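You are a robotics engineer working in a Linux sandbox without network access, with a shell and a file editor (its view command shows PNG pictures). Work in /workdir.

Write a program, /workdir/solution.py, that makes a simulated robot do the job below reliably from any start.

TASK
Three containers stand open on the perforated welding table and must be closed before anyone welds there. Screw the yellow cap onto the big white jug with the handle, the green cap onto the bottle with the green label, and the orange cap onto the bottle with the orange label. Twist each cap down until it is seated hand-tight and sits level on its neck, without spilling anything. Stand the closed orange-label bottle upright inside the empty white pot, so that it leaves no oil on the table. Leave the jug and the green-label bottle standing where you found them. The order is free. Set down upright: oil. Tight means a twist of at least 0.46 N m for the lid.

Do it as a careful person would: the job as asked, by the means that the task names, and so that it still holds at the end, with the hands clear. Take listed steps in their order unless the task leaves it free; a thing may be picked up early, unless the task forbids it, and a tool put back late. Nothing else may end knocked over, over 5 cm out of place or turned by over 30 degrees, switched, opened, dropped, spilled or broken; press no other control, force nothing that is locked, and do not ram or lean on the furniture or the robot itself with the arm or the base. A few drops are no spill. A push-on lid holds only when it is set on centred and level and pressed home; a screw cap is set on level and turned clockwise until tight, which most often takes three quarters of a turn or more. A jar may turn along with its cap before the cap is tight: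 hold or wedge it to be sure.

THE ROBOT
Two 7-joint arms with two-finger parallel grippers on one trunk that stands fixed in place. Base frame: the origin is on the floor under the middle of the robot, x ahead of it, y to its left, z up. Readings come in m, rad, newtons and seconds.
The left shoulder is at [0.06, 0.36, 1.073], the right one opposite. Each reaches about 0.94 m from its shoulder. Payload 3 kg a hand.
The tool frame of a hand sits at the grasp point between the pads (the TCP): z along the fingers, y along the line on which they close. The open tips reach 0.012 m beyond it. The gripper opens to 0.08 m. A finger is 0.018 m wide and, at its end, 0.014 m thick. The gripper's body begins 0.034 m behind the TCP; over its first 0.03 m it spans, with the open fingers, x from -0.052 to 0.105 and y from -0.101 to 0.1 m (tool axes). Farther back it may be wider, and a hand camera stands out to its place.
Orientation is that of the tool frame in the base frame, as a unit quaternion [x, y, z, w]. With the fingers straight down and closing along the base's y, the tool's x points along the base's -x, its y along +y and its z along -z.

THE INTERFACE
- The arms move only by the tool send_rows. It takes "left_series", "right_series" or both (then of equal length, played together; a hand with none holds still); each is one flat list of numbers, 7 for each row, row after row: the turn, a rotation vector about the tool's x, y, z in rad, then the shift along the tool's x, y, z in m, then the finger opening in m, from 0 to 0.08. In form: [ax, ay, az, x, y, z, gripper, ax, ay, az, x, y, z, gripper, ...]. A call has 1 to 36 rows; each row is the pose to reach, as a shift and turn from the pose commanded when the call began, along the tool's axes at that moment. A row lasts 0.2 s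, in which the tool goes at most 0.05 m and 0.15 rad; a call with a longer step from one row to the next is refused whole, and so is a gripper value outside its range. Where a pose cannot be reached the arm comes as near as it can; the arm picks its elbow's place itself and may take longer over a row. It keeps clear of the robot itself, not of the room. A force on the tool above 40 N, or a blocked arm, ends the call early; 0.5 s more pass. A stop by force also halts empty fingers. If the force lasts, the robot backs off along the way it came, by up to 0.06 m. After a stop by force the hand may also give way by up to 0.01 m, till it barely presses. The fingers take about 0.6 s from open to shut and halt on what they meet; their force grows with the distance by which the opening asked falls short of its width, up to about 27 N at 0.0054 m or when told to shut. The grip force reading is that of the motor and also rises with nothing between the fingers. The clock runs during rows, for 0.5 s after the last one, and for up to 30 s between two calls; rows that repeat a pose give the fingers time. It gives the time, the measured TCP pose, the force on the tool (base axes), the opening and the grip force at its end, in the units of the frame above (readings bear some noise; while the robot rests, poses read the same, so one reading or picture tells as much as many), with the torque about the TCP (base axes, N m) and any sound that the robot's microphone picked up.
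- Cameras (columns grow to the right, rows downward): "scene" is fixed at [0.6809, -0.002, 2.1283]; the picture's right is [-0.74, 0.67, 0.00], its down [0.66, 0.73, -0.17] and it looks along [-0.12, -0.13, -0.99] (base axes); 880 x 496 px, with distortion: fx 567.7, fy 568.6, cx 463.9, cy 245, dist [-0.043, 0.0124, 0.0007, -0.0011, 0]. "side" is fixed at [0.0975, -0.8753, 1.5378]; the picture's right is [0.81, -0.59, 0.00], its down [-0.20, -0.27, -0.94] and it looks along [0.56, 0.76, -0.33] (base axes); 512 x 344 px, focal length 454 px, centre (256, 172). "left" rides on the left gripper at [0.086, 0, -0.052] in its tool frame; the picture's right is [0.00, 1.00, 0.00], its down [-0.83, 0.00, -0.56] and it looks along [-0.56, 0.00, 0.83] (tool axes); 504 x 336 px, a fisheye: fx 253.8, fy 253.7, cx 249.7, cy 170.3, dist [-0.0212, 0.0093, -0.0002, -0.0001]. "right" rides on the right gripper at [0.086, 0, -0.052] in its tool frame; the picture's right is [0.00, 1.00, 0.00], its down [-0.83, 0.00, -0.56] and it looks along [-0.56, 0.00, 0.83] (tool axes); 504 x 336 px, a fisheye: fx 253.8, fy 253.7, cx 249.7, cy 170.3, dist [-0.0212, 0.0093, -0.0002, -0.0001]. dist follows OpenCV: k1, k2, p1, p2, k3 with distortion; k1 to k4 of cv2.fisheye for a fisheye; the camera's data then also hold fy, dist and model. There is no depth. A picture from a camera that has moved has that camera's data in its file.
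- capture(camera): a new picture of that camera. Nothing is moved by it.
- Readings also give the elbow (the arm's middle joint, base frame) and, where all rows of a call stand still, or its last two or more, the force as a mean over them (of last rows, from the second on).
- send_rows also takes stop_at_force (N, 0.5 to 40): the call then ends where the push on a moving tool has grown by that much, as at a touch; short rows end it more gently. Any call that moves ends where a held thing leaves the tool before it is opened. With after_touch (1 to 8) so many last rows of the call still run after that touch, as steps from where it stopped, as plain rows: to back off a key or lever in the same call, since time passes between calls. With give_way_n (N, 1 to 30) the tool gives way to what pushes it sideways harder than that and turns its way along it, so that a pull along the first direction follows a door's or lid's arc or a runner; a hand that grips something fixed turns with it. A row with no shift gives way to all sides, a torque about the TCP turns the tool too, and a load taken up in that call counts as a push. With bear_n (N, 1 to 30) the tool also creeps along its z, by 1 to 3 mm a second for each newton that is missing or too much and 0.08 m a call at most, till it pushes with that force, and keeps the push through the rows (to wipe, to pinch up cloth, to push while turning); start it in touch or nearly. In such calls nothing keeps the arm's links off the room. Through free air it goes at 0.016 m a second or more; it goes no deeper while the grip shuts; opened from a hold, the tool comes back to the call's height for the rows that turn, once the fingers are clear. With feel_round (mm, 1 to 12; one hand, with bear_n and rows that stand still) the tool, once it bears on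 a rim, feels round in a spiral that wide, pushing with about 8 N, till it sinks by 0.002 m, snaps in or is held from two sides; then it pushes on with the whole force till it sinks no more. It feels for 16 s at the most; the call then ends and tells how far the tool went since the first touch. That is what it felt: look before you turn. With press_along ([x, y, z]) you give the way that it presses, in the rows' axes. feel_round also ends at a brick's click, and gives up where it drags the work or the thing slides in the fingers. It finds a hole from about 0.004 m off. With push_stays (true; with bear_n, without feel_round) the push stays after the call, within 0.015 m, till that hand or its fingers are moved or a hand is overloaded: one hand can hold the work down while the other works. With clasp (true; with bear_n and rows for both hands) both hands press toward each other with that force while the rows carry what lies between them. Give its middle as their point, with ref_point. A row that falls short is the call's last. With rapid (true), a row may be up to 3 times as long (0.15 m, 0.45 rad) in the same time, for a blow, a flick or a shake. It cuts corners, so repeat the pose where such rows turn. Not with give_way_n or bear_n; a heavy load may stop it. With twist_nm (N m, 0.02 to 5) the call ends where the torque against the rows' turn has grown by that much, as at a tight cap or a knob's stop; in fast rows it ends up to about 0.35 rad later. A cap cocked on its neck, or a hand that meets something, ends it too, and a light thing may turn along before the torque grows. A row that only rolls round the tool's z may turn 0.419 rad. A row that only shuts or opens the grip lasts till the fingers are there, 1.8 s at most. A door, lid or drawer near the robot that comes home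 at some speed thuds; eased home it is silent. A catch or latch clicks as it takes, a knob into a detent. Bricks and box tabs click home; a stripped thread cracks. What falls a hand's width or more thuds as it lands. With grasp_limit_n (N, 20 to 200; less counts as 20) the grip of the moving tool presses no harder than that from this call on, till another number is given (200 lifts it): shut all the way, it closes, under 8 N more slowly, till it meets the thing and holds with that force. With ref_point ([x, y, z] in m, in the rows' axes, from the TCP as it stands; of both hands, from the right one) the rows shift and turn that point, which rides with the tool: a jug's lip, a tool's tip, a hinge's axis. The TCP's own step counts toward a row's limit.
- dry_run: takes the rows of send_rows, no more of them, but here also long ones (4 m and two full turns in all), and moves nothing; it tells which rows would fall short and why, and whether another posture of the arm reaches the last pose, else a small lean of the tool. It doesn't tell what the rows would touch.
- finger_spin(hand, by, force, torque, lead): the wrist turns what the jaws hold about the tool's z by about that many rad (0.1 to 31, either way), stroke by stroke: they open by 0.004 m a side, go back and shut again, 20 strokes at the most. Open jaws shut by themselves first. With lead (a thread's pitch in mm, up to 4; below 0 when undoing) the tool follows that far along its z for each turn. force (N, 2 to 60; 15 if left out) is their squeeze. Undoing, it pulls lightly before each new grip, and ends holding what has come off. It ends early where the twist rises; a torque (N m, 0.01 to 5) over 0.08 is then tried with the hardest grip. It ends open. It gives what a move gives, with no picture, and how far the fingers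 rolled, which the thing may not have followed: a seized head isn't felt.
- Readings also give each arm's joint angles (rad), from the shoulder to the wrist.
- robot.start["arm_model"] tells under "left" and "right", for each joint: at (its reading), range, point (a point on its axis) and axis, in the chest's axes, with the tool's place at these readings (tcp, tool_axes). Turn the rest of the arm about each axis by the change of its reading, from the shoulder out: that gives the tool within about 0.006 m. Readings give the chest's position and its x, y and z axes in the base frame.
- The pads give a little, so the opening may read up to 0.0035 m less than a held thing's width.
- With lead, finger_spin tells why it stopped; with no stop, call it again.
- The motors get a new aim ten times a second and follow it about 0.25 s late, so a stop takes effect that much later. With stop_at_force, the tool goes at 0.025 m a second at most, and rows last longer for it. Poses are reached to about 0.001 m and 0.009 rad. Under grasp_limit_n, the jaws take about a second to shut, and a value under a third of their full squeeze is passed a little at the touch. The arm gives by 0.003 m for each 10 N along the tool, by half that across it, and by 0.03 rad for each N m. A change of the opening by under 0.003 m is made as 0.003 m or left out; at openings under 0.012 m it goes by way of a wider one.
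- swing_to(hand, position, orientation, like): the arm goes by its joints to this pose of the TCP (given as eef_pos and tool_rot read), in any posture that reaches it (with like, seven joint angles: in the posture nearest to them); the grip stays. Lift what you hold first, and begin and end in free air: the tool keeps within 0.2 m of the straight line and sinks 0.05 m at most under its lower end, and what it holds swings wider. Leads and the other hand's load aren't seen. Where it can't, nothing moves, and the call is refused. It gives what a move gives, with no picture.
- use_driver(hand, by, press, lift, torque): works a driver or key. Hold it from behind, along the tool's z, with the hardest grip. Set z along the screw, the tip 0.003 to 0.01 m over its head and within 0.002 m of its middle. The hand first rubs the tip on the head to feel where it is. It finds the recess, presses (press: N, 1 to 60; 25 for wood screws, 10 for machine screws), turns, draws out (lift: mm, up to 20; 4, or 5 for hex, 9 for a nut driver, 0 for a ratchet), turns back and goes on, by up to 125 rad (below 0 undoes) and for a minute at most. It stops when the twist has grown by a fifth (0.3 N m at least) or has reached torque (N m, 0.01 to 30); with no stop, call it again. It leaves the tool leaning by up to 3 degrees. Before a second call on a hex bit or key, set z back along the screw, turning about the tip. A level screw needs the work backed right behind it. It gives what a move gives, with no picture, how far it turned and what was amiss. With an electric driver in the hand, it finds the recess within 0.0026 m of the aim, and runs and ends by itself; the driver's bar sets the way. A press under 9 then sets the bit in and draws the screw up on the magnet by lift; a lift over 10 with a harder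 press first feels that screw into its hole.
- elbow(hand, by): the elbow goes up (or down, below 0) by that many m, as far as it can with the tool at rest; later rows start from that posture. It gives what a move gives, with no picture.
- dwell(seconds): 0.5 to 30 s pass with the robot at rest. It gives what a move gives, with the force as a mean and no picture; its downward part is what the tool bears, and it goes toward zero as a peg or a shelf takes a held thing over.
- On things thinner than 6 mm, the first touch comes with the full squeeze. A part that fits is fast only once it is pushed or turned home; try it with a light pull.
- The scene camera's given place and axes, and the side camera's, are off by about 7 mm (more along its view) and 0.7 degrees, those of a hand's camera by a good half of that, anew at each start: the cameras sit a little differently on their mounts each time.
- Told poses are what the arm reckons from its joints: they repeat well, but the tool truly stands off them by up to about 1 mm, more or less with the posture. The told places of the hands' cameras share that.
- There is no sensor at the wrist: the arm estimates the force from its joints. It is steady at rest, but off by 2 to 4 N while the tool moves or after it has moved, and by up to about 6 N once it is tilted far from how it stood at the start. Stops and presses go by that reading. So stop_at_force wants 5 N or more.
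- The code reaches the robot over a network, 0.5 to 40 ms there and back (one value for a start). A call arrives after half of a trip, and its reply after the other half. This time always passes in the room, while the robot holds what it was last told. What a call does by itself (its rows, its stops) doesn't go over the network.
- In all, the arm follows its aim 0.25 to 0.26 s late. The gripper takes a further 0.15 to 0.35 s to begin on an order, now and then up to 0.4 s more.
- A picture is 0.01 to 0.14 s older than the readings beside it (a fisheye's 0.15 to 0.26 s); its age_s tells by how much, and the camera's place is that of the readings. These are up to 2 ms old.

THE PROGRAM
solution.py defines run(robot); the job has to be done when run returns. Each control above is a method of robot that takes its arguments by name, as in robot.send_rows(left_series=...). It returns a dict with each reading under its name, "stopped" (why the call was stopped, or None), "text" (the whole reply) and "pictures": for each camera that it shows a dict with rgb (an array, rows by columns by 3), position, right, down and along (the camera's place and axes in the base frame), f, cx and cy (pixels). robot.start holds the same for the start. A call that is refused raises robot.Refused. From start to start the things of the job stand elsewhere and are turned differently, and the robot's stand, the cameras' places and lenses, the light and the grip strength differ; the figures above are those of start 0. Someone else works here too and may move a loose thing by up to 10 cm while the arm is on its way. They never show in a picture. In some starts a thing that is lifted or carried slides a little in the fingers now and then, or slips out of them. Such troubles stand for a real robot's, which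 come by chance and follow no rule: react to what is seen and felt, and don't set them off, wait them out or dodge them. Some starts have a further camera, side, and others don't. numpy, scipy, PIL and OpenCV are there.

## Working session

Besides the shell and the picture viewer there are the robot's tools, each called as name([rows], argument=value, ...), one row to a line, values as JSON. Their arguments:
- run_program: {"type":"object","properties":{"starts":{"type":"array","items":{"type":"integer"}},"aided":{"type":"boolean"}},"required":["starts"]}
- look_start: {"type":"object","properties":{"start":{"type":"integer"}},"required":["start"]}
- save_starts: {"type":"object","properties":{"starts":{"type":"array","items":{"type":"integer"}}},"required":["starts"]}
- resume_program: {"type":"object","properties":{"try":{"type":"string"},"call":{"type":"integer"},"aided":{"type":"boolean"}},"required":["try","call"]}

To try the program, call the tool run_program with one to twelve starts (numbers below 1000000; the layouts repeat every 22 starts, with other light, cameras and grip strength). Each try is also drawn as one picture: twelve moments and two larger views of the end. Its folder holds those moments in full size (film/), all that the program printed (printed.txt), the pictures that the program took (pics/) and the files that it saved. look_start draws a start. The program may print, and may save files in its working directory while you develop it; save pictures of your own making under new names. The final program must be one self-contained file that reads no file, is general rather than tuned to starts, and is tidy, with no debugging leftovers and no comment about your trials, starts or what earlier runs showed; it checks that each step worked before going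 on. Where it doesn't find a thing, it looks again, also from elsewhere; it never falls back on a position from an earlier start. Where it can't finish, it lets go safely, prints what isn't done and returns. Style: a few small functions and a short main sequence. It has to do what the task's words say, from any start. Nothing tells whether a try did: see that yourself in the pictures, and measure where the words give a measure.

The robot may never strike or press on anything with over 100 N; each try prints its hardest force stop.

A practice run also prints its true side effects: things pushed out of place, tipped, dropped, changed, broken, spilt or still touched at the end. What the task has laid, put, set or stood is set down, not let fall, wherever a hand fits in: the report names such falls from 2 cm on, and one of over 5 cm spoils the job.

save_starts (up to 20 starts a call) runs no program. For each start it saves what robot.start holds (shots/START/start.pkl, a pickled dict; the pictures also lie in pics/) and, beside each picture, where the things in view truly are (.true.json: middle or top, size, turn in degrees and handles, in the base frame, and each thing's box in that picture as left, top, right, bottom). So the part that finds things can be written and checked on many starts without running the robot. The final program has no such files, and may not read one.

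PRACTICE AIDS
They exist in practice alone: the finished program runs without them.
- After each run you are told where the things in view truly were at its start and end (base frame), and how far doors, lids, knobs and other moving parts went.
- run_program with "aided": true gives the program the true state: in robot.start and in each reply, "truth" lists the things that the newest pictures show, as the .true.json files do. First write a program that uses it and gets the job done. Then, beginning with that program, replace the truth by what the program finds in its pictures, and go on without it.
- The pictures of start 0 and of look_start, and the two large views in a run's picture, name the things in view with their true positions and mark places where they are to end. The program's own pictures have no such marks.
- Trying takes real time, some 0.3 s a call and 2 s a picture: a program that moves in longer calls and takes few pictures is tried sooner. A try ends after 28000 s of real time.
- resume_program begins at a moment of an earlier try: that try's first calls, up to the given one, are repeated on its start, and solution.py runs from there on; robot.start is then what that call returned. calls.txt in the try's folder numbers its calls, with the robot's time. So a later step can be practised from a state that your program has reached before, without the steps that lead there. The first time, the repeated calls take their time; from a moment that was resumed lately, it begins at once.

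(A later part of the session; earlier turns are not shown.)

run_program(starts=[66,67,68,69,70,71,72,73,74,75,76,77], aided=true)

```text
start 66: the program ran to its end; ended at 1096 s after 919 calls; force stops 0; side effects: none; picture: runs/026_start66/film.png
truly, at the start (base frame, m): grease remover jug middle [0.629, -0.417, 1.074], turned 46.0 degrees; coolant concentrate bottle middle [0.649, -0.023, 1.039], turned -102.0 degrees; gear oil bottle middle [0.766, -0.036, 1.029], turned -153.0 degrees; drip pot top [0.667, 0.196, 0.944], turned -113.0 degrees
truly, at the end (base frame, m): grease remover jug middle [0.631, -0.42, 1.074], turned -12.0 degrees; coolant concentrate bottle middle [0.648, -0.025, 1.039], turned -104.0 degrees; gear oil bottle middle [0.666, 0.199, 1.033], turned -152.0 degrees; lid middle [0.631, -0.42, 1.2], turned -70.0 degrees; lid middle [0.666, 0.199, 1.118], turned 6.0 degrees
Setback: the cap does not get tight
Setback: the cap does not get tight
Setback: the cap does not get tight
Not done: the jug is turned.
t 1095.8 cpu 41

start 67: the program ran to its end; ended at 618 s after 478 calls; force stops 0; side effects: none; picture: runs/026_start67/film.png
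truly, at the start (base frame, m): grease remover jug middle [0.681, -0.285, 1.074], turned 16.0 degrees; coolant concentrate bottle middle [0.584, 0.218, 1.039], turned 167.0 degrees; gear oil bottle middle [0.732, -0.076, 1.029], turned 69.0 degrees; drip pot top [0.73, 0.286, 0.944], turned -8.0 degrees
truly, at the end (base frame, m): grease remover jug middle [0.68, -0.285, 1.074], turned 13.0 degrees; coolant concentrate bottle middle [0.584, 0.217, 1.039], turned 166.0 degrees; gear oil bottle middle [0.731, 0.284, 1.033], turned 71.0 degrees; lid middle [0.584, 0.217, 1.133], turned 0.0 degrees; lid middle [0.68, -0.285, 1.201], turned -1.0 degrees
Setback: there is no free way to carry the yellow cap
t 618.0 cpu 32

start 68: the program ran to its end; ended at 810 s after 654 calls; force stops 0; side effects: none; picture: runs/026_start68/film.png
truly, at the start (base frame, m): grease remover jug middle [0.604, -0.509, 1.074], turned -176.0 degrees; coolant concentrate bottle middle [0.648, -0.05, 1.039], turned 144.0 degrees; gear oil bottle middle [0.715, -0.214, 1.029], turned -180.0 degrees; drip pot top [0.622, 0.135, 0.944], turned 173.0 degrees
truly, at the end (base frame, m): grease remover jug middle [0.604, -0.511, 1.074], turned 2.0 degrees; coolant concentrate bottle middle [0.648, -0.049, 1.039], turned 142.0 degrees; gear oil bottle middle [0.62, 0.134, 1.033], turned 178.0 degrees; lid middle [0.604, -0.511, 1.2], turned 178.0 degrees; lid middle [0.62, 0.134, 1.118], turned 4.0 degrees
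Setback: the cap does not get tight
t 810.5 cpu 36

start 69: the program ran to its end; ended at 939 s after 778 calls; force stops 0; side effects: none; picture: runs/026_start69/film.png
truly, at the start (base frame, m): grease remover jug middle [0.551, -0.526, 1.074], turned -159.0 degrees; coolant concentrate bottle middle [0.715, 0.039, 1.039], turned -14.0 degrees; gear oil bottle middle [0.608, -0.081, 1.029], turned -165.0 degrees; drip pot top [0.495, 0.138, 0.944], turned 138.0 degrees; drip pot middle [0.495, 0.138, 0.975], turned 138.0 degrees; lid middle [0.5, 0.0, 0.948], turned -90.0 degrees
truly, at the end (base frame, m): grease remover jug middle [0.548, -0.526, 1.074], turned -161.0 degrees; coolant concentrate bottle middle [0.715, 0.041, 1.039], turned -15.0 degrees; gear oil bottle middle [0.496, 0.139, 1.033], turned -166.0 degrees; lid middle [0.548, -0.526, 1.2], turned -2.0 degrees; lid middle [0.496, 0.139, 1.118], turned 3.0 degrees
Setback: the cap does not get tight
Setback: the cap does not get tight
t 939.3 cpu 38

start 70: the program ran to its end; ended at 784 s after 649 calls; force stops 0; side effects: none; picture: runs/026_start70/film.png
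truly, at the start (base frame, m): grease remover jug middle [0.552, -0.434, 1.074], turned -33.0 degrees; coolant concentrate bottle middle [0.693, 0.038, 1.039], turned 101.0 degrees; gear oil bottle middle [0.654, -0.135, 1.029], turned 179.0 degrees; drip pot top [0.536, 0.189, 0.944], turned -174.0 degrees; drip pot middle [0.536, 0.189, 0.975], turned -174.0 degrees; lid middle [0.5, 0.05, 0.948], turned -90.0 degrees
truly, at the end (base frame, m): grease remover jug middle [0.553, -0.435, 1.074], turned -35.0 degrees; coolant concentrate bottle middle [0.692, 0.04, 1.039], turned 101.0 degrees; gear oil bottle middle [0.532, 0.189, 1.033], turned 180.0 degrees; lid middle [0.553, -0.435, 1.2], turned -2.0 degrees; lid middle [0.532, 0.189, 1.118], turned 5.0 degrees
Setback: the cap does not get tight
t 784.3 cpu 33

start 71: the program ran to its end; ended at 797 s after 628 calls; force stops 0; side effects: none; picture: runs/026_start71/film.png
truly, at the start (base frame, m): grease remover jug middle [0.575, -0.492, 1.074], turned -125.0 degrees; coolant concentrate bottle middle [0.592, -0.013, 1.039], turned -157.0 degrees; gear oil bottle middle [0.715, 0.01, 1.029], turned -168.0 degrees; drip pot top [0.554, 0.264, 0.944], turned 104.0 degrees
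truly, at the end (base frame, m): grease remover jug middle [0.567, -0.487, 1.074], turned 50.0 degrees; coolant concentrate bottle middle [0.595, -0.012, 1.039], turned -157.0 degrees; gear oil bottle middle [0.549, 0.266, 1.033], turned -167.0 degrees; lid middle [0.567, -0.487, 1.2], turned 175.0 degrees; lid middle [0.549, 0.266, 1.118], turned 7.0 degrees
truly, parts that move: gas flow knob turns from 0 (shut) to 160 (open) degrees: 80 at the start, 80 to 80 on the way, 80 at the end
Setback: the cap does not get tight
t 797.1 cpu 35

start 72: the program ran to its end; ended at 919 s after 752 calls; force stops 1, the hardest at 40 N; side effects: none; picture: runs/026_start72/film.png
truly, at the start (base frame, m): grease remover jug middle [0.622, -0.535, 1.074], turned 44.0 degrees; coolant concentrate bottle middle [0.759, 0.069, 1.039], turned 60.0 degrees; gear oil bottle middle [0.727, -0.092, 1.029], turned 13.0 degrees; drip pot top [0.592, 0.219, 0.944], turned 174.0 degrees
truly, at the end (base frame, m): grease remover jug middle [0.618, -0.522, 1.074], turned -141.0 degrees; coolant concentrate bottle middle [0.759, 0.069, 1.039], turned 60.0 degrees; gear oil bottle middle [0.59, 0.217, 1.033], turned 15.0 degrees; lid middle [0.618, -0.522, 1.2], turned 175.0 degrees; lid middle [0.59, 0.217, 1.118], turned 6.0 degrees
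Setback: the cap does not get tight
Setback: the right hand was stopped while it turned
t 918.5 cpu 39

start 73: the program ran to its end; ended at 551 s after 446 calls; force stops 0; side effects: none; picture: runs/026_start73/film.png
truly, at the start (base frame, m): grease remover jug middle [0.482, -0.512, 1.074], turned -99.0 degrees; coolant concentrate bottle middle [0.44, 0.082, 1.039], turned -1.0 degrees; gear oil bottle middle [0.619, -0.162, 1.029], turned -104.0 degrees; drip pot top [0.454, 0.23, 0.944], turned -18.0 degrees
truly, at the end (base frame, m): grease remover jug middle [0.481, -0.514, 1.074], turned -100.0 degrees; coolant concentrate bottle middle [0.438, 0.082, 1.039], turned 0.0 degrees; gear oil bottle middle [0.455, 0.229, 1.033], turned -104.0 degrees; lid middle [0.481, -0.514, 1.201], turned 8.0 degrees; lid middle [0.455, 0.229, 1.118], turned 9.0 degrees; lid middle [0.438, 0.082, 1.133], turned 0.0 degrees
t 551.2 cpu 25

start 74: the program ran to its end; ended at 676 s after 540 calls; force stops 0; side effects: none; picture: runs/026_start74/film.png
truly, at the start (base frame, m): grease remover jug middle [0.689, -0.389, 1.074], turned 92.0 degrees; coolant concentrate bottle middle [0.733, 0.168, 1.039], turned -34.0 degrees; gear oil bottle middle [0.662, -0.169, 1.029], turned -3.0 degrees; drip pot top [0.584, 0.372, 0.944], turned -99.0 degrees
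truly, at the end (base frame, m): grease remover jug middle [0.688, -0.389, 1.074], turned 95.0 degrees; coolant concentrate bottle middle [0.733, 0.169, 1.039], turned -34.0 degrees; gear oil bottle middle [0.583, 0.372, 1.033], turned -1.0 degrees; lid middle [0.583, 0.372, 1.118], turned 10.0 degrees; lid middle [0.688, -0.389, 1.2], turned 3.0 degrees
truly, parts that move: gas flow knob turns from 0 (shut) to 160 (open) degrees: 80 at the start, 80 to 80 on the way, 80 at the end
t 676.2 cpu 30

start 75: the program ran to its end; ended at 1008 s after 800 calls; force stops 0; side effects: none; picture: runs/026_start75/film.png
truly, at the start (base frame, m): grease remover jug middle [0.709, -0.525, 1.074], turned -14.0 degrees; coolant concentrate bottle middle [0.753, 0.046, 1.039], turned 52.0 degrees; gear oil bottle middle [0.818, -0.092, 1.029], turned 29.0 degrees; drip pot top [0.686, 0.352, 0.944], turned 139.0 degrees
truly, at the end (base frame, m): grease remover jug middle [0.715, -0.524, 1.074], turned -12.0 degrees; coolant concentrate bottle middle [0.754, 0.046, 1.039], turned 45.0 degrees; gear oil bottle middle [0.688, 0.35, 1.033], turned 30.0 degrees; lid middle [0.688, 0.35, 1.118], turned 5.0 degrees; lid middle [0.715, -0.524, 1.2], turned -12.0 degrees
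truly, parts that move: gas flow knob turns from 0 (shut) to 160 (open) degrees: 80 at the start, 80 to 80 on the way, 80 at the end
Setback: the cap does not get tight
Setback: the cap does not get tight
t 1008.3 cpu 42

start 76: the program ran to its end; ended at 1053 s after 906 calls; force stops 0; side effects: none; picture: runs/026_start76/film.png
truly, at the start (base frame, m): grease remover jug middle [0.74, -0.508, 1.074], turned 105.0 degrees; coolant concentrate bottle middle [0.647, 0.233, 1.039], turned 167.0 degrees; gear oil bottle middle [0.811, 0.012, 1.029], turned -176.0 degrees; drip pot top [0.811, 0.217, 0.944], turned -89.0 degrees
truly, at the end (base frame, m): grease remover jug middle [0.741, -0.513, 1.074], turned 99.0 degrees; coolant concentrate bottle middle [0.646, 0.233, 1.039], turned 168.0 degrees; gear oil bottle middle [0.813, 0.214, 1.033], turned -176.0 degrees; lid middle [0.646, 0.233, 1.133], turned 4.0 degrees
Setback: the cap does not get tight
Setback: the cap does not get tight
Setback: the cap does not get tight
Setback: the cap does not get tight
Not done: the jug is not tightly closed.
t 1053.3 cpu 41

start 77: the program ran to its end; ended at 1066 s after 889 calls; force stops 0; side effects: none; picture: runs/026_start77/film.png
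truly, at the start (base frame, m): grease remover jug middle [0.608, -0.332, 1.074], turned 32.0 degrees; coolant concentrate bottle middle [0.498, 0.28, 1.039], turned -106.0 degrees; gear oil bottle middle [0.683, 0.061, 1.029], turned 78.0 degrees; drip pot top [0.657, 0.336, 0.944], turned -143.0 degrees
truly, at the end (base frame, m): grease remover jug middle [0.603, -0.33, 1.074], turned 40.0 degrees; coolant concentrate bottle middle [0.499, 0.28, 1.039], turned -106.0 degrees; gear oil bottle middle [0.656, 0.338, 1.033], turned 78.0 degrees; drip pot top [0.657, 0.336, 0.944], turned -143.0 degrees; lid middle [0.499, 0.28, 1.136], turned -88.0 degrees; lid middle [0.603, -0.33, 1.2], turned 8.0 degrees; lid middle [0.656, 0.338, 1.118], turned 9.0 degrees
Setback: the cap does not get tight
Setback: the right arm did not get through: None
Setback: the cap does not get tight
Setback: the right arm did not get through: None
Setback: the cap does not get tight
Setback: the right arm did not get through: None
Setback: the cap does not get tight
Setback: the right arm did not get through: None
Not done: the jug is not tightly closed.
Not done: the green-label bottle is not tightly closed.
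t 1066.1 cpu 51
```

```bash
cd /workdir/dev; python3 rep.py '026*' stroke | cut -c1-190
```

```text
== 026_start66 Setback: the cap does not get tight | Setback: the cap does not get tight | Setback: the cap does not get tight | Not done: the jug is turned. | t 1095.8 cpu 41
 107 c89 p11 stroke right idle 0.07 grip 36 dz -1.9 [-1.1  2.8 23.7] 21 mean 0.07 7 6 3 0 4 8 3 6 19 11 11 4
 134 c117 p11 stroke right idle 0.07 grip 37 dz -1.8 [ 0.7 -0.6 24.4] 42 mean 0.07 19 7 8 4 12 27 39 71 25 30 42 36
 162 c145 p11 stroke right idle 0.07 grip 36 dz -2.2 [ 0.2 -2.1 24.5] 63 mean 0.07 51 32 10 31 42 34 28 33 48 57 26 54
 324 c271 p25 stroke right idle 0.10 grip 37 dz -1.9 [-4.5  2.7  8.7] 21 mean 0.00 -1 -3 0 14 -8 -2 4 -4 -1 1 9 -3
 350 c296 p25 stroke right idle 0.10 grip 37 dz -1.1 [-3.4 -0.1  7.1] 39 mean 0.00 2 -3 3 -2 5 11 3 3 22 31 57 76
 540 c439 p41 stroke right idle 0.09 grip 37 dz -1.6 [-0.6 -2.5 10.1] 21 mean 0.02 1 2 -3 8 -4 -1 4 12 7 1 -4 7
 565 c464 p41 stroke right idle 0.09 grip 37 dz -0.9 [3.4 0.4 8.0] 39 mean 0.02 8 3 -2 -6 6 0 0 0 18 36 69 71
 666 c545 p51 stroke right idle 0.13 grip 37 dz -1.4 [ 4.0  0.0 26.1] 21 mean 0.22 10 24 28 11 12 8 13 7 26 22 21 16
 694 c573 p51 stroke right idle 0.13 grip 36 dz -1.9 [-0.3 -3.8 26.6] 42 mean 0.22 40 39 43 31 33 25 33 25 31 18 23 29
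 722 c601 p51 stroke right idle 0.13 grip 37 dz -1.3 [-0.5 -0.1 24.5] 63 mean 0.22 25 47 40 25 15 45 45 37 21 13 38 27
 816 c679 p61 stroke right idle 0.14 grip 36 dz -3.5 [-1.6  1.5 22.8] 21 mean 0.27 43 27 19 8 11 18 48 28 34 49 24 40
 845 c707 p61 stroke right idle 0.14 grip 37 dz -2.0 [-1.1  0.6 25.3] 42 mean 0.27 51 47 7 46 26 19 5 6 31 35 37 40
 873 c735 p61 stroke right idle 0.14 grip 37 dz -1.6 [ 2.6 -1.5 25.4] 63 mean 0.27 9 55 45 26 23 33 28 14 19 25 25 49
 963 c811 p71 stroke right idle 0.13 grip 36 dz -2.1 [-1.1 -1.0 24.7] 21 mean 0.36 36 30 55 34 34 38 23 43 35 49 19 48
 991 c839 p71 stroke right idle 0.13 grip 37 dz -1.8 [-1.3 -0.1 25.0] 42 mean 0.36 51 21 22 19 38 34 34 40 28 54 42 19
1019 c867 p71 stroke right idle 0.13 grip 34 dz -3.4 [-2.6 -0.2 25.6] 63 mean 0.36 48 29 34 33 39 31 38 38 57 48 47 54
== 026_start67 Setback: there is no free way to carry the yellow cap | t 618.0 cpu 32
 174 c130 p21 stroke right idle -0.04 grip 32 dz -2.0 [-2.8  0.2  7.9] 21 mean -0.02 -2 7 3 -1 6 -3 -4 -1 10 2 -8 -5
 201 c155 p21 stroke right idle -0.04 grip 32 dz -0.8 [-0.8 -1.0  6.7] 39 mean -0.02 -0 2 6 9 4 9 1 2 23 46 81 79
 386 c288 p36 stroke left idle 0.08 grip 32 dz -1.6 [-2.4  6.0  7.8] 21 mean -0.04 1 -15 -11 -16 11 2 -13 -10 12 8 -8 -3
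 413 c314 p36 stroke left idle 0.08 grip 32 dz -1.0 [-3.5  3.1  8.5] 40 mean -0.04 4 0 -6 3 -6 3 -9 -14 33 37 63 63
 544 c418 p48 stroke right idle -0.04 grip 32 dz -0.7 [ 2.9 -2.3 24.7] 21 mean 0.04 2 -4 10 6 11 -4 1 12 -0 -0 5 10
 572 c444 p48 stroke right idle -0.04 grip 32 dz -2.7 [-0.4 -1.0 25.5] 40 mean 0.04 -0 12 -0 2 10 11 1 16 28 42 62 64
== 026_start68 Setback: the cap does not get tight | t 810.5 cpu 36
 110 c90 p11 stroke right idle -0.01 grip 38 dz -2.1 [ 6.2 -1.9 25.8] 21 mean -0.03 -3 -7 10 10 -1 7 -5 -14 -5 11 12 10
 138 c118 p11 stroke right idle -0.01 grip 39 dz -1.7 [ 2.1 -0.3 24.0] 42 mean -0.03 1 2 11 10 -1 18 32 33 66 29 7 -11
 167 c146 p11 stroke right idle -0.01 grip 38 dz -1.3 [ 3.6 -4.0 25.1] 63 mean -0.03 36 19 13 11 12 33 5 26 33 20 44 45
 327 c271 p25 stroke right idle -0.11 grip 39 dz -2.0 [ 0.4 -1.1  6.7] 21 mean 0.03 3 6 -2 19 3 -6 -6 8 -6 -13 -15 7
 352 c296 p25 stroke right idle -0.11 grip 39 dz -1.3 [-0.1 -0.6  7.6] 39 mean 0.03 15 10 -5 -4 6 11 7 7 33 52 48 95
 533 c431 p40 stroke right idle -0.18 grip 38 dz -0.8 [3.8 0.2 7.6] 21 mean 0.09 8 1 5 -2 16 19 10 23 19 11 1 17
 560 c456 p40 stroke right idle -0.18 grip 39 dz -1.3 [ 3.6 -1.5  7.5] 39 mean 0.09 12 6 12 6 6 12 13 15 32 41 64 79
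 661 c538 p50 stroke right idle -0.09 grip 39 dz -0.9 [ 1.7  0.0 24.1] 21 mean 0.27 35 37 13 15 34 37 47 -6 15 27 35 28
 688 c566 p50 stroke right idle -0.09 grip 38 dz -0.9 [ 2.2  2.1 25.6] 42 mean 0.27 48 16 48 41 25 45 33 29 36 24 35 45
 703 c576 p50 stroke right idle -0.09 grip 39 dz -0.7 [ 0.4 -1.9 22.9] 45 mean 0.27 41 25 45 33 29 36 24 35 45 56 54 53
== 026_start69 Setback: the cap does not get tight | Setback: the cap does not get tight | t 939.3 cpu 38
 106 c89 p11 stroke right idle 0.02 grip 36 dz -1.6 [-5.7  0.7 22.5] 21 mean -0.02 -2 -16 -5 -2 2 5 5 13 2 -7 -10 -1
 134 c117 p11 stroke right idle 0.02 grip 37 dz -1.9 [-2.8 -0.2 24.4] 42 mean -0.02 15 -3 3 -6 2 10 26 38 22 44 31 61
 162 c145 p11 stroke right idle 0.02 grip 36 dz -1.2 [ 0.1 -4.4 24.4] 63 mean -0.02 12 37 11 24 3 31 27 16 32 14 60 29
 295 c253 p24 stroke right idle -0.04 grip 36 dz -1.8 [-2.8 -0.5  6.8] 21 mean 0.04 -7 4 4 -2 5 5 10 5 15 -3 10 8
 320 c278 p24 stroke right idle -0.04 grip 37 dz -1.1 [ 0.4 -3.0  7.4] 39 mean 0.04 -4 -9 0 -1 -10 4 4 -4 22 43 67 80
 502 c419 p40 stroke left idle -0.12 grip 37 dz -1.7 [ 2.0 -3.4  7.7] 21 mean 0.04 10 11 11 -8 11 -7 7 5 8 11 10 9
 528 c444 p40 stroke left idle -0.12 grip 37 dz -1.8 [ 2.3 -4.7  8.2] 39 mean 0.04 -3 14 10 23 -2 3 22 12 31 55 65 80
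 630 c527 p50 stroke right idle -0.04 grip 36 dz -0.9 [-0.7 -0.4 25.3] 21 mean 0.33 30 12 23 18 39 28 18 33 54 45 52 30
 658 c555 p50 stroke right idle -0.04 grip 36 dz -0.8 [ 2.7 -3.2 27.9] 42 mean 0.33 18 47 22 2 32 11 25 26 50 31 24 29
 686 c583 p50 stroke right idle -0.04 grip 38 dz -1.1 [-2.6 -5.5 24.2] 63 mean 0.33 21 36 14 56 30 17 15 25 31 43 24 52
 774 c659 p60 stroke right idle -0.04 grip 37 dz -0.8 [-2.8 -2.8 25.2] 21 mean 0.25 23 21 9 26 49 10 27 9 25 24 25 52
 799 c682 p60 stroke right idle -0.04 grip 36 dz -0.7 [ 0.3 -1.1 25.2] 37 mean 0.25 21 4 25 25 28 13 30 49 57 43 33 63
== 026_start70 Setback: the cap does not get tight | t 784.3 cpu 33
 105 c89 p11 stroke right idle -0.04 grip 36 dz -2.7 [-2.5 -0.4 26.4] 21 mean 0.04 -10 0 16 12 6 8 0 -1 -2 2 14 0
 133 c117 p11 stroke right idle -0.04 grip 38 dz -1.6 [ 0.9 -2.2 24.6] 42 mean 0.04 -16 -6 16 -6 2 26 30 60 44 28 44 26
 160 c145 p11 stroke right idle -0.04 grip 37 dz -1.1 [-2.3  0.9 25.5] 63 mean 0.04 42 38 28 36 44 22 14 26 24 26 16 20
 294 c253 p24 stroke right idle -0.08 grip 37 dz -0.8 [-1.3  2.0  8.7] 21 mean 0.06 -2 -3 -3 19 4 -3 10 20 6 -4 10 6
 319 c278 p24 stroke right idle -0.08 grip 37 dz -1.1 [-1.9  1.0  7.5] 39 mean 0.06 3 4 9 -3 15 -8 7 11 22 40 69 91
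 519 c437 p42 stroke left idle -0.11 grip 37 dz -2.3 [-2.2  2.0  8.8] 21 mean 0.04 -4 17 3 8 9 7 -1 3 15 9 4 -6
 544 c462 p42 stroke left idle -0.11 grip 37 dz -0.8 [-1.3  1.2  8.3] 39 mean 0.04 -3 5 6 2 -6 3 -6 16 15 44 44 74
 644 c545 p52 stroke right idle -0.09 grip 37 dz -3.5 [-1.9  1.6 24.6] 21 mean 0.32 5 33 38 37 17 54 54 28 49 49 10 48
 671 c571 p52 stroke right idle -0.09 grip 37 dz -1.6 [ 1.3  0.7 26.3] 40 mean 0.32 20 40 34 24 38 47 51 28 30 51 50 57
== 026_start71 Setback: the cap does not get tight | t 797.1 cpu 35
 112 c90 p11 stroke right idle 0.08 grip 38 dz -1.3 [ 4.5 -2.7 23.7] 21 mean 0.05 -1 2 -1 1 10 1 -4 -1 22 30 20 19
 140 c118 p11 stroke right idle 0.08 grip 39 dz -3.3 [-0.5  0.0 24.6] 42 mean 0.05 10 -1 -9 -12 20 12 12 36 22 38 26 38
 168 c146 p11 stroke right idle 0.08 grip 39 dz -0.7 [-0.3  0.4 24.6] 63 mean 0.05 36 16 26 36 30 22 40 2 48 26 28 32
 332 c272 p25 stroke right idle 0.11 grip 38 dz -0.9 [2.0 1.2 8.2] 21 mean -0.07 -14 -2 -12 -12 -22 -8 -6 -11 -1 -6 -4 1
 359 c298 p25 stroke right idle 0.11 grip 38 dz -0.3 [ 0.4 -1.8  7.8] 40 mean -0.07 -16 -6 -8 -11 10 1 -10 10 24 50 62 46
 534 c432 p40 stroke right idle 0.09 grip 39 dz -1.6 [3.3 1.1 8.8] 21 mean -0.01 -6 1 -3 -2 -9 -6 -6 1 -4 -1 5 14
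 560 c457 p40 stroke right idle 0.09 grip 40 dz -1.1 [6.4 1.8 8.0] 39 mean -0.01 6 5 8 -2 12 7 -1 6 31 35 71 72
 657 c532 p50 stroke right idle 0.07 grip 39 dz -0.8 [-2.7 -2.0 25.6] 13 mean 0.38 21 37 13 32 47 32 66 41 40 37 46 47
== 026_start72 Setback: the cap does not get tight | Setback: the right hand was stopped while it turned | t 918.5 cpu 39
 105 c89 p11 stroke right idle 0.08 grip 36 dz -2.3 [ 1.6 -2.7 22.3] 21 mean 0.05 -2 10 1 6 6 -1 1 10 11 3 4 -1
 132 c117 p11 stroke right idle 0.08 grip 35 dz -2.8 [-1.3  0.5 25.4] 42 mean 0.05 -5 -8 -2 -2 -4 2 15 31 45 31 60 25
 160 c145 p11 stroke right idle 0.08 grip 36 dz -0.9 [ 2.4 -1.3 22.1] 63 mean 0.05 36 52 31 18 34 20 54 44 16 2 30 28
 292 c252 p24 stroke right idle 0.08 grip 36 dz -1.9 [1.4 1.7 7.2] 21 mean 0.01 5 -2 6 12 9 4 1 1 1 1 9 6
 318 c277 p24 stroke right idle 0.08 grip 36 dz -1.4 [2.3 1.3 6.9] 39 mean 0.01 -5 -9 -5 -13 -5 -2 -7 3 13 43 56 78
 521 c429 p40 stroke left idle -0.16 grip 36 dz -0.6 [3.1 0.0 8.4] 21 mean -0.04 -1 -13 10 -5 -9 -9 2 17 -5 4 -12 -4
 547 c455 p40 stroke left idle -0.16 grip 36 dz -1.1 [ 1.1 -2.4  7.2] 40 mean -0.04 6 -7 -1 11 3 2 -1 8 25 57 72 68
 672 c556 p51 stroke right idle 0.17 grip 36 dz -2.9 [-1.2 -4.0 23.8] 21 mean 0.26 14 13 22 18 40 22 28 -2 22 31 52 7
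 768 c641 p61 stroke right idle 0.05 grip 36 dz -3.1 [-2.0  1.0 26.0] 21 mean 0.35 32 23 20 40 38 29 43 10 48 19 43 46
 787 c657 p61 stroke right idle 0.05 grip 36 dz -0.8 [-1.0 -0.6 22.9] 30 mean 0.35 19 43 46 38 43 46 37 42 27 48 56 62
== 026_start73 t 551.2 cpu 25
 107 c89 p11 stroke right idle -0.02 grip 40 dz -2.8 [ 1.9 -0.8 24.5] 21 mean 0.08 10 -5 23 5 10 7 3 -6 15 0 0 -3
 132 c113 p11 stroke right idle -0.02 grip 41 dz -1.0 [-2.9 -0.7 25.5] 38 mean 0.08 11 5 3 10 28 26 13 13 2 35 58 64
 267 c219 p24 stroke right idle -0.05 grip 40 dz -2.4 [-0.3  2.3  8.6] 21 mean 0.10 4 25 15 10 12 -1 7 9 25 26 19 6
 292 c243 p24 stroke right idle -0.05 grip 40 dz -1.7 [-0.7 -2.1  7.7] 38 mean 0.10 17 20 11 7 18 -0 -9 5 16 42 61 85
 468 c377 p39 stroke left idle -0.09 grip 39 dz -2.4 [-3.9  1.6  8.2] 21 mean 0.03 1 -0 2 10 14 3 5 6 -1 3 -4 -3
 494 c403 p39 stroke left idle -0.09 grip 40 dz -2.7 [-2.8  0.6  7.6] 40 mean 0.03 2 -0 -2 6 4 -1 6 18 38 49 68 89
== 026_start74 t 676.2 cpu 30
 107 c90 p11 stroke right idle -0.04 grip 30 dz -2.0 [ 2.7 -0.5 25.1] 21 mean 0.04 7 5 1 2 10 5 6 1 4 13 8 11
 135 c118 p11 stroke right idle -0.04 grip 31 dz -2.9 [ 0.3  1.0 24.0] 42 mean 0.04 8 -1 7 10 0 15 32 23 47 29 68 63
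 266 c223 p24 stroke right idle -0.05 grip 30 dz -1.3 [-2.2  1.4  8.7] 21 mean 0.02 -1 1 6 6 1 -2 1 -7 0 6 -3 1
 292 c248 p24 stroke right idle -0.05 grip 31 dz -2.1 [-1.8 -0.4  5.8] 39 mean 0.02 -3 4 2 7 9 3 -5 -4 21 44 66 61
 500 c407 p41 stroke left idle 0.19 grip 31 dz -1.8 [-3.2  1.2  8.3] 21 mean -0.01 7 -1 -11 -9 -3 2 -3 6 4 8 8 -1
 526 c433 p41 stroke left idle 0.19 grip 31 dz -1.6 [-3.0 -0.7  7.4] 40 mean -0.01 -7 -4 -7 -1 -12 -11 -8 12 31 46 59 69
== 026_start75 Setback: the cap does not get tight | Setback: the cap does not get tight | t 1008.3 cpu 42
 110 c90 p11 stroke right idle -0.01 grip 32 dz -3.4 [ 0.4 -3.0 26.4] 21 mean 0.06 14 12 5 7 -0 4 8 6 6 5 8 2
 138 c118 p11 stroke right idle -0.01 grip 31 dz -1.6 [-0.4 -0.9 26.8] 42 mean 0.06 10 -2 -3 12 7 3 7 26 32 34 62 22
 166 c146 p11 stroke right idle -0.01 grip 32 dz -1.7 [-1.3 -0.6 24.0] 63 mean 0.06 36 33 62 41 12 28 33 45 52 48 27 26
 326 c271 p25 stroke right idle -0.01 grip 32 dz -0.8 [ 0.7 -2.0  8.6] 21 mean 0.03 1 4 9 10 5 2 14 6 17 -7 -0 18
 352 c296 p25 stroke right idle -0.01 grip 32 dz -1.4 [-0.6 -0.8 10.2] 39 mean 0.03 7 -4 8 5 3 13 20 2 22 38 56 74
 567 c448 p41 stroke left idle 0.17 grip 32 dz -1.9 [-0.7  1.8  8.2] 21 mean 0.04 10 16 15 -9 -5 -13 12 3 -6 -3 8 -3
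 594 c474 p41 stroke left idle 0.17 grip 33 dz -1.3 [-0.8  4.4  6.7] 40 mean 0.04 -10 9 -0 3 13 9 4 12 37 29 66 68
 722 c575 p52 stroke right idle 0.01 grip 31 dz -1.8 [ 1.3 -2.0 23.6] 21 mean 0.34 19 47 36 48 27 20 45 40 42 17 40 54
 749 c603 p52 stroke right idle 0.01 grip 32 dz -2.1 [-3.7  2.2 25.1] 42 mean 0.34 52 15 30 24 8 52 24 19 23 15 21 40
 778 c631 p52 stroke right idle 0.01 grip 31 dz -1.8 [ 3.0 -2.1 27.0] 63 mean 0.34 30 42 29 37 43 47 35 33 19 17 40 39
 865 c704 p62 stroke right idle 0.04 grip 32 dz -2.5 [ 3.5 -4.4 27.3] 18 mean 0.37 34 48 32 19 31 20 53 37 34 55 55 30
== 026_start76 Setback: the cap does not get tight | Setback: the cap does not get tight | Setback: the cap does not get tight | Setback: the cap does not get tight | Not done: the jug is no
 110 c90 p11 stroke right idle -0.11 grip 44 dz -3.3 [ 0.9 -1.0 23.6] 21 mean 0.02 -9 7 -1 -6 -7 6 -1 -2 10 5 3 4
 137 c118 p11 stroke right idle -0.11 grip 43 dz -1.6 [-1.3 -0.5 24.4] 42 mean 0.02 5 -13 -7 5 8 6 22 8 41 42 43 24
 165 c146 p11 stroke right idle -0.11 grip 44 dz -1.6 [-1.0 -5.1 26.0] 63 mean 0.02 33 43 31 33 38 27 28 23 36 31 41 36
 332 c279 p26 stroke left idle -0.08 grip 44 dz -1.9 [-0.3 -0.4 10.2] 21 mean -0.05 -13 -4 -9 -3 3 -10 -4 -12 -10 -17 -8 -4
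 359 c305 p26 stroke left idle -0.08 grip 44 dz -1.0 [ 0.8 -2.7  8.3] 40 mean -0.05 -13 -14 -9 -2 -6 -4 -4 6 27 52 60 88
 535 c439 p41 stroke left idle -0.06 grip 44 dz -1.2 [ 1.8 -3.0  9.7] 21 mean -0.04 6 2 -3 -12 -6 -11 -2 0 -24 0 -5 -10
 561 c465 p41 stroke left idle -0.06 grip 43 dz -0.7 [-0.7 -6.3  8.6] 40 mean -0.04 -10 -11 -3 -7 -12 -1 -4 15 28 49 69 62
 660 c548 p51 stroke right idle -0.14 grip 44 dz -2.3 [ 0.6  0.9 24.9] 21 mean 0.21 4 -7 51 20 25 33 11 16 11 22 6 41
 688 c576 p51 stroke right idle -0.14 grip 44 dz -0.5 [-3.7  0.2 25.6] 42 mean 0.21 24 20 21 18 31 39 19 37 27 36 40 25
 716 c604 p51 stroke right idle -0.14 grip 43 dz -0.6 [ 3.0 -2.0 25.6] 63 mean 0.21 58 38 15 29 14 32 38 18 34 63 45 34
 804 c680 p61 stroke right idle -0.18 grip 44 dz -0.5 [-1.2 -0.3 25.1] 21 mean 0.35 43 24 29 31 25 28 52 24 28 47 55 34
 832 c708 p61 stroke right idle -0.18 grip 44 dz -0.6 [ 1.6 -0.1 26.2] 42 mean 0.35 29 25 15 34 23 24 14 4 6 18 29 39
 859 c736 p61 stroke right idle -0.18 grip 44 dz -0.5 [ 1.1  0.9 24.9] 63 mean 0.35 41 39 33 32 17 37 47 20 32 39 7 20
 948 c812 p71 stroke right idle -0.17 grip 44 dz -0.5 [-2.5  0.5 24.9] 21 mean 0.34 24 47 36 30 42 27 36 31 49 39 32 22
 976 c840 p71 stroke right idle -0.17 grip 44 dz -0.5 [-1.4  0.8 24.1] 42 mean 0.34 42 35 23 33 20 48 20 34 16 20 20 43
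1003 c868 p71 stroke right idle -0.17 grip 44 dz -0.6 [ 2.8 -1.7 24.3] 63 mean 0.34 24 32 28 30 29 16 26 27 34 40 17 28
== 026_start77 Setback: the cap does not get tight | Setback: the right arm did not get through: None | Setback: the cap does not get tight | Setback: the right arm did not get through: None
 108 c90 p11 stroke right idle -0.02 grip 38 dz -1.4 [ 9.1 -2.8 25.3] 21 mean 0.04 4 8 6 6 6 -6 -4 -4 15 4 2 2
 136 c118 p11 stroke right idle -0.02 grip 38 dz -0.9 [ 0.5 -1.6 23.8] 42 mean 0.04 19 4 1 6 4 20 26 42 29 25 34 16
 163 c146 p11 stroke right idle -0.02 grip 38 dz -1.8 [ 1.6 -3.0 25.5] 63 mean 0.04 15 16 19 28 44 28 28 56 32 40 32 42
 296 c252 p24 stroke right idle 0.00 grip 38 dz -1.9 [ 7.1 -0.8  9.0] 21 mean -0.00 -1 4 -11 -2 10 5 -2 -6 1 6 2 -9
 323 c277 p24 stroke right idle 0.00 grip 38 dz -1.1 [ 6.5 -0.7  8.2] 39 mean -0.00 3 -8 4 9 -1 -13 9 -9 13 32 60 79
 527 c434 p47 stroke right idle 0.04 grip 38 dz -2.6 [ 1.5 -1.2 25.6] 21 mean 0.26 42 8 8 24 16 18 38 10 32 36 14 42
 554 c462 p47 stroke right idle 0.04 grip 38 dz -1.2 [ 2.2 -0.6 25.3] 42 mean 0.26 50 10 38 14 38 30 8 8 -2 14 26 30
 581 c490 p47 stroke right idle 0.04 grip 38 dz -2.8 [-0.2  1.2 23.2] 63 mean 0.26 30 28 44 30 34 30 26 16 -4 23 16 26
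 719 c599 p66 stroke right idle 0.06 grip 37 dz -1.5 [ 5.4 -0.4 24.3] 21 mean 0.29 12 4 24 23 29 38 43 45 46 25 38 27
 746 c627 p66 stroke right idle 0.06 grip 38 dz -1.3 [-2.4 -0.6 25.4] 42 mean 0.29 29 21 26 22 23 28 32 8 29 31 37 34
 774 c655 p66 stroke right idle 0.06 grip 38 dz -1.9 [ 4.9 -2.2 22.5] 63 mean 0.29 28 21 33 19 14 7 15 39 46 45 41 39
 911 c763 p85 stroke right idle -0.01 grip 38 dz -1.4 [ 0.2 -0.2 24.3] 21 mean 0.32 45 10 47 36 30 29 32 13 19 28 25 42
 939 c791 p85 stroke right idle -0.01 grip 37 dz -1.3 [ 1.1  0.5 25.2] 42 mean 0.32 25 19 46 38 43 17 29 31 42 47 37 13
 966 c819 p85 stroke right idle -0.01 grip 38 dz -1.1 [ 2.0  0.0 25.1] 63 mean 0.32 26 45 15 46 52 18 19 43 43 26 27 20
```

```bash
cd /workdir/dev; cat e7.py; echo ------; cat e8.py; echo -----; cat e9.py; echo ----; cat e10.py; echo; ls ../runs | tr '\n' ' '
```

```text
def show(A,tag,names=('lid','coolant concentrate bottle'),cam='left'):
    r=A.robot.capture(camera=cam)
    L=[t for t in r.get('truth',[]) if t['name'] in names and t.get('centre',[0,0,0])[2]>1.0]
    print('   ',tag,[(t['name'][:4],t.get('centre'),t['yaw'],t.get('tilt')) for t in L], 'rel',(L[-1]['yaw']-L[0]['yaw'])%360 if len(L)==2 else None)
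    return r
def run(robot):
    A=Arms(robot)
    h='left'; B=np.array([0.584,0.218,0.94])
    A.go(h,[0.55,0.1,1.25],down(0)); r=robot.capture(camera=h)
    lids=sorted([t['centre'] for t in r['truth'] if t['name']=='lid'],key=lambda c:-c[1]); print(lids)
    c=np.array(lids[0])
    A.go(h,[c[0],c[1],1.25],down(-1.57+0.2),grip=0.055)
    A.go(h,[c[0],c[1],0.98],stop_at_force=8)
    A.go(h,[c[0],c[1],0.955],v=0.01,stop_at_force=8)
    A.go(h,grip=0)
    A.go(h,[c[0],c[1],1.25]); A.go(h,[0.45,0.4,1.35],down(0))
    R=down(np.radians(90),np.radians(80)); back=np.array([0,-0.006,0])
    A.swing('right',B+back+[0,0,0.36],R,like=[0.68,0.51,0.02,1.64,1.83,0.89,-2.19])
    A.go('right',B+back+[0,0,0.2],R)
    for z in (0.16,0.15,0.145,0.14,0.135,0.13,0.125,0.14):
        A.go('right',B+back+[0,0,z],R,grip=0.08,v=0.01,stop_at_force=8)
        r=A.go('right',grip=0,hold=3); print('TEST width',z,r['right_gripper_width'],r['right_contact_force'],r['right_eef_pos'],r['right_joint angles']); 
        if z in (0.15,0.13): show(A,'TEST',cam='right')
        if z==0.14 and A.__dict__.get('seen'): break
        if z==0.14: A.seen=True
        A.go('right',grip=0.08)
    show(A,'TEST held',cam='right')
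    A.go(h,B+[0,0,0.26],down(0.5)); show(A,'TEST above')
    A.go(h,B+[0,0,0.22],down(0.5))
    A.go(h,B+[0,0,0.2015],v=0.003); show(A,'TEST on'); robot.capture(camera='right'); robot.capture(camera='side')
    p,R=A.cmd[h]
    r=A.go(h,p-[0,0,0.002],R@Rot.from_rotvec([0,0,2.0]).as_matrix(),w=0.2,twist_nm=0.25);show(A,'TEST')
    A.go(h,grip=0.05); A.go(h,p,R,w=0.4); A.go(h,grip=0)
    r=A.go(h,p-[0,0,0.002],R@Rot.from_rotvec([0,0,2.6]).as_matrix(),w=0.1,twist_nm=0.25);show(A,'TEST')
    for tw in (0.3,0.4,0.5,0.6,0.7,0.8,0.9,1.0,1.2,1.5):
        A.go(h,grip=0.05); A.go(h,B+[0,0,0.2015],R,w=0.4); A.go(h,grip=0)
        p,R=A.cmd[h]
        r=A.go(h,p,R@Rot.from_rotvec([0,0,0.6]).as_matrix(),w=0.02,twist_nm=tw)
        print('TEST',tw,'turned',round(Rot.from_matrix(R.T@A.pose(h)[1]).as_rotvec()[2],3),(r['stopped'] or '')[:50],r['left_contact_force'],r['left_wrist_torque'],r['right_wrist_torque'],r['right_contact_force'], r['text'].split('chest axes')[1][170:])
        show(A,'TEST')
    robot.capture(camera='right')
------
def run(robot):
    A=Arms(robot); log=[]
    T=truth(robot.start)
    HOME={'left':([0.36,0.33,1.40],down(-0.35,0.12)),'right':([0.36,-0.33,1.40],down(0.35,0.12))}
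    def shot(h,tag):
        r=robot.capture(camera=h); A.note(r)
        log.append(dict(tag=tag,cam=h,pic=r['pictures'][h],truth=r.get('truth'),read={k:v for k,v in A.last.items() if k.startswith(h)}))
    for h in HOME: A.go(h,*HOME[h])
    for c in ('scene','left','right'): shot(c,'home')
    for h,s in (('left',1),('right',-1)):
        c=np.array([0.52,0.10*s-0.04,1.31])
        for yaw,pitch,dz in ((-1.4,0.0,0),(-1.4,-0.45,0.0),(0,0.0,0),(0,-0.3,0.0),(1.4,0.0,0),(1.4,-0.45,0.0)):
            A.go(h,c+[0,0,dz],down(yaw-0.4*s,pitch)); shot(h,'calib')
        A.go(h,c,down(0))
        for n,top in (('grease remover jug',1.208),('coolant concentrate bottle',1.138),('gear oil bottle',1.118),('drip pot',1.12)):
            p=np.array(T[n].get('centre',T[n].get('top')))
            if (p[1]>-0.03)!=(s>0): continue
            d=p[:2]-[0.06,0.36*s]; hd=np.arctan2(d[1],d[0]); far=np.linalg.norm(d)>0.68-(0.05 if top>1.2 else 0)
            p[2]=max(top+0.055,1.19)
            A.go(h,np.r_[c[:2],1.31],down(hd,0.45*far))
            if top<1.2 and np.linalg.norm(p[:2]-T['grease remover jug']['centre'][:2])<0.25: p[2]=1.25
            A.go(h,p,down(hd,0.45*far),stop_at_force=None) if 0 else A.go(h,p,down(hd,0.45*far)); shot(h,n)
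            A.go(h,np.r_[c[:2],1.31],down(hd,0.45*far))
        A.go(h,*HOME[h])
    pickle.dump(dict(log=log,start={k:v for k,v in robot.start.items() if k!='pictures'}),open('log.pkl','wb'))
-----
def run(robot):
    r=robot.dwell(seconds=0.5)
    h='right'
    def S(rows,g,**kw):
        return robot.send_rows(**{h+'_series':np.c_[rows,np.full(len(rows),g)].ravel().tolist()},**kw)
    def rel():
        T=robot.capture(camera=h)['truth']
        b=[t for t in T if t['name'].startswith('gear')][0]; l=[t for t in T if t['name']=='lid' and np.hypot(*(np.array(t['centre'])-b['centre'])[:2])<0.02][0]
        return f"rel {(b['yaw']-l['yaw']-298)%360} b {b['yaw']} {b['centre']} z {l['foot_top_z']} tilt {l['tilt']}"
    def P(tag,r,t=False):
        print(tag,'q7',r[h+'_joint angles'][6],'F',r[h+'_contact_force'],'Tz',r[h+'_wrist_torque'][2],'hold',r['left_wrist_torque'][2],'z',r[h+'_eef_pos'][2],(r['stopped'] or '')[:20],rel() if t else '')
    def roll(a,pace,g,**kw):
        n=max(1,int(round(abs(a)/pace))); rows=np.zeros((n,6)); rows[:,2]=np.linspace(a/n,a,n); return S(rows,g,**kw)
    P('start',r,1)
    P('air+',roll(0.2,0.1,0.05)); P('air+',roll(0.2,0.1,0.05)); P('air-',roll(-0.2,0.1,0.05)); P('air-',roll(-0.2,0.1,0.05))
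    for tw in (0.05,0.1,0.15,0.2,0.25):
        q=r[h+'_joint angles'][6]
        a=roll(0.5,0.03,0.05,twist_nm=tw); P(f'air tw {tw}',a); P('back',roll(q-a[h+'_joint angles'][6],0.1,0.05))
    for tw in (0.05,0.1,0.15):
        roll(0.1,0.05,0.05)
        a=roll(0.5,0.03,0.05,twist_nm=tw); P(f'air primed tw {tw}',a); P('back',roll(q-a[h+'_joint angles'][6],0.1,0.05))
    for k in range(2):
        P('grip',S(np.zeros((1,6)),0))
        P('bear',S(np.zeros((12,6)),0,bear_n=8))
        for i in range(4): P('turn',roll(0.45,0.1,0,bear_n=8),i==3)
        P('unload',S([[0,0,0,0,0,-0.003]],0)); P('open',S(np.zeros((1,6)),0.05),1); a=roll(-1.8,0.13,0.05); P('back',a)
        S([[0,0,0,0,0,a[h+'_eef_pos'][2]-1.1215]],0.05)
    P('grip',S(np.zeros((1,6)),0))
    for i in range(24): P('fine',roll(0.09,0.03,0),1)
    P('open',S(np.zeros((1,6)),0.05),1)
----
def run(robot):
    r=robot.dwell(seconds=0.5)
    h='right'; z0=r[h+'_eef_pos'][2]
    def S(rows,g,**kw):
        return robot.send_rows(**{h+'_series':np.c_[rows,np.full(len(rows),g)].ravel().tolist()},**kw)
    def rel():
        T=robot.capture(camera=h)['truth']
        b=[t for t in T if t['name'].startswith('grease')][0]; l=[t for t in T if t['name']=='lid' and np.hypot(*(np.array(t['centre'])-b['centre'])[:2])<0.02][0]
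        return f"rel {(b['yaw']-l['yaw']-195)%360} b {b['yaw']} {b['centre']} z {l['foot_top_z']}"
    def steps(tag,n,a,g,push,t=True):
        T=[];F=[]
        for i in range(n):
            r=S([[0,0,a,0,0,0]],g,**({'bear_n':push} if push else {})); T.append(r[h+'_wrist_torque'][2]); F.append(r[h+'_contact_force'][2])
        print(tag,push,'T %.2f+-%.2f'%(np.mean(T[2:]),np.std(T[2:])/np.sqrt(n-2)),'F %.1f'%np.mean(F[2:]),'z',r[h+'_eef_pos'][2],rel() if t else '',' '.join('%.0f'%(100*x) for x in T))
    def back(a,push):
        S([[0,0,0,0,0,-0.0004*push]],0); S(np.zeros((1,6)),0.06); r=S([[0,0,0,0,0,-0.002]],0.06)
        n=int(a/0.4)+1; r=S([[0,0,-a*(i+1)/n,0,0,0] for i in range(n)],0.06); r=S([[0,0,0,0,0,r[h+'_eef_pos'][2]-z0]],0.06); S(np.zeros((1,6)),0)
    steps('air',12,0.12,0.06,0); S([[0,0,-0.36*(i+1),0,0,0] for i in range(4)],0.06); S(np.zeros((1,6)),0)
    S(np.zeros((12,6)),0,bear_n=8); steps('free',10,0.12,0,8); steps('free',10,0.12,0,16); back(2.4,16)
    steps('free',10,0.12,0,0); steps('seat',10,0.12,0,0); back(2.4,0)
    for p in (0,10,20,25,30):
        if p: S(np.zeros((12,6)),0,bear_n=p)
        steps('plateau',14,0.1,0,p); back(1.4,p)

003_start0 004_start0 005_start0 006_start0 007_start0 008_start0 009_start1 010_start0 010_start1 011_start10 011_start11 011_start2 011_start3 011_start4 011_start5 011_start6 011_start7 011_start8 011_start9 012_start12 012_start13 012_start14 012_start15 012_start16 012_start17 012_start18 012_start19 012_start20 012_start21 013_start0 014_start0 015_start10 015_start16 015_start2 015_start3 015_start5 015_start7 016_start10 017_start10 018_start2 019_start2 020_start22 020_start23 020_start24 020_start25 020_start26 020_start27 020_start28 020_start29 020_start30 020_start31 020_start32 021_start33 021_start34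 021_start35 021_start36 021_start37 021_start38 021_start39 021_start40 021_start41 021_start42 021_start43 022_start25 023_start44 023_start45 023_start46 023_start47 023_start48 023_start49 023_start50 023_start51 023_start52 023_start53 023_start54 024_start48 024_start55 024_start56 024_start57 024_start58 024_start59 024_start60 024_start61 024_start62 024_start63 024_start64 024_start65 025_start0 025_start5 026_start66 026_start67 026_start68 026_start69 026_start70 026_start71 026_start72 026_start73 026_start74 026_start75 026_start76 026_start77 
```

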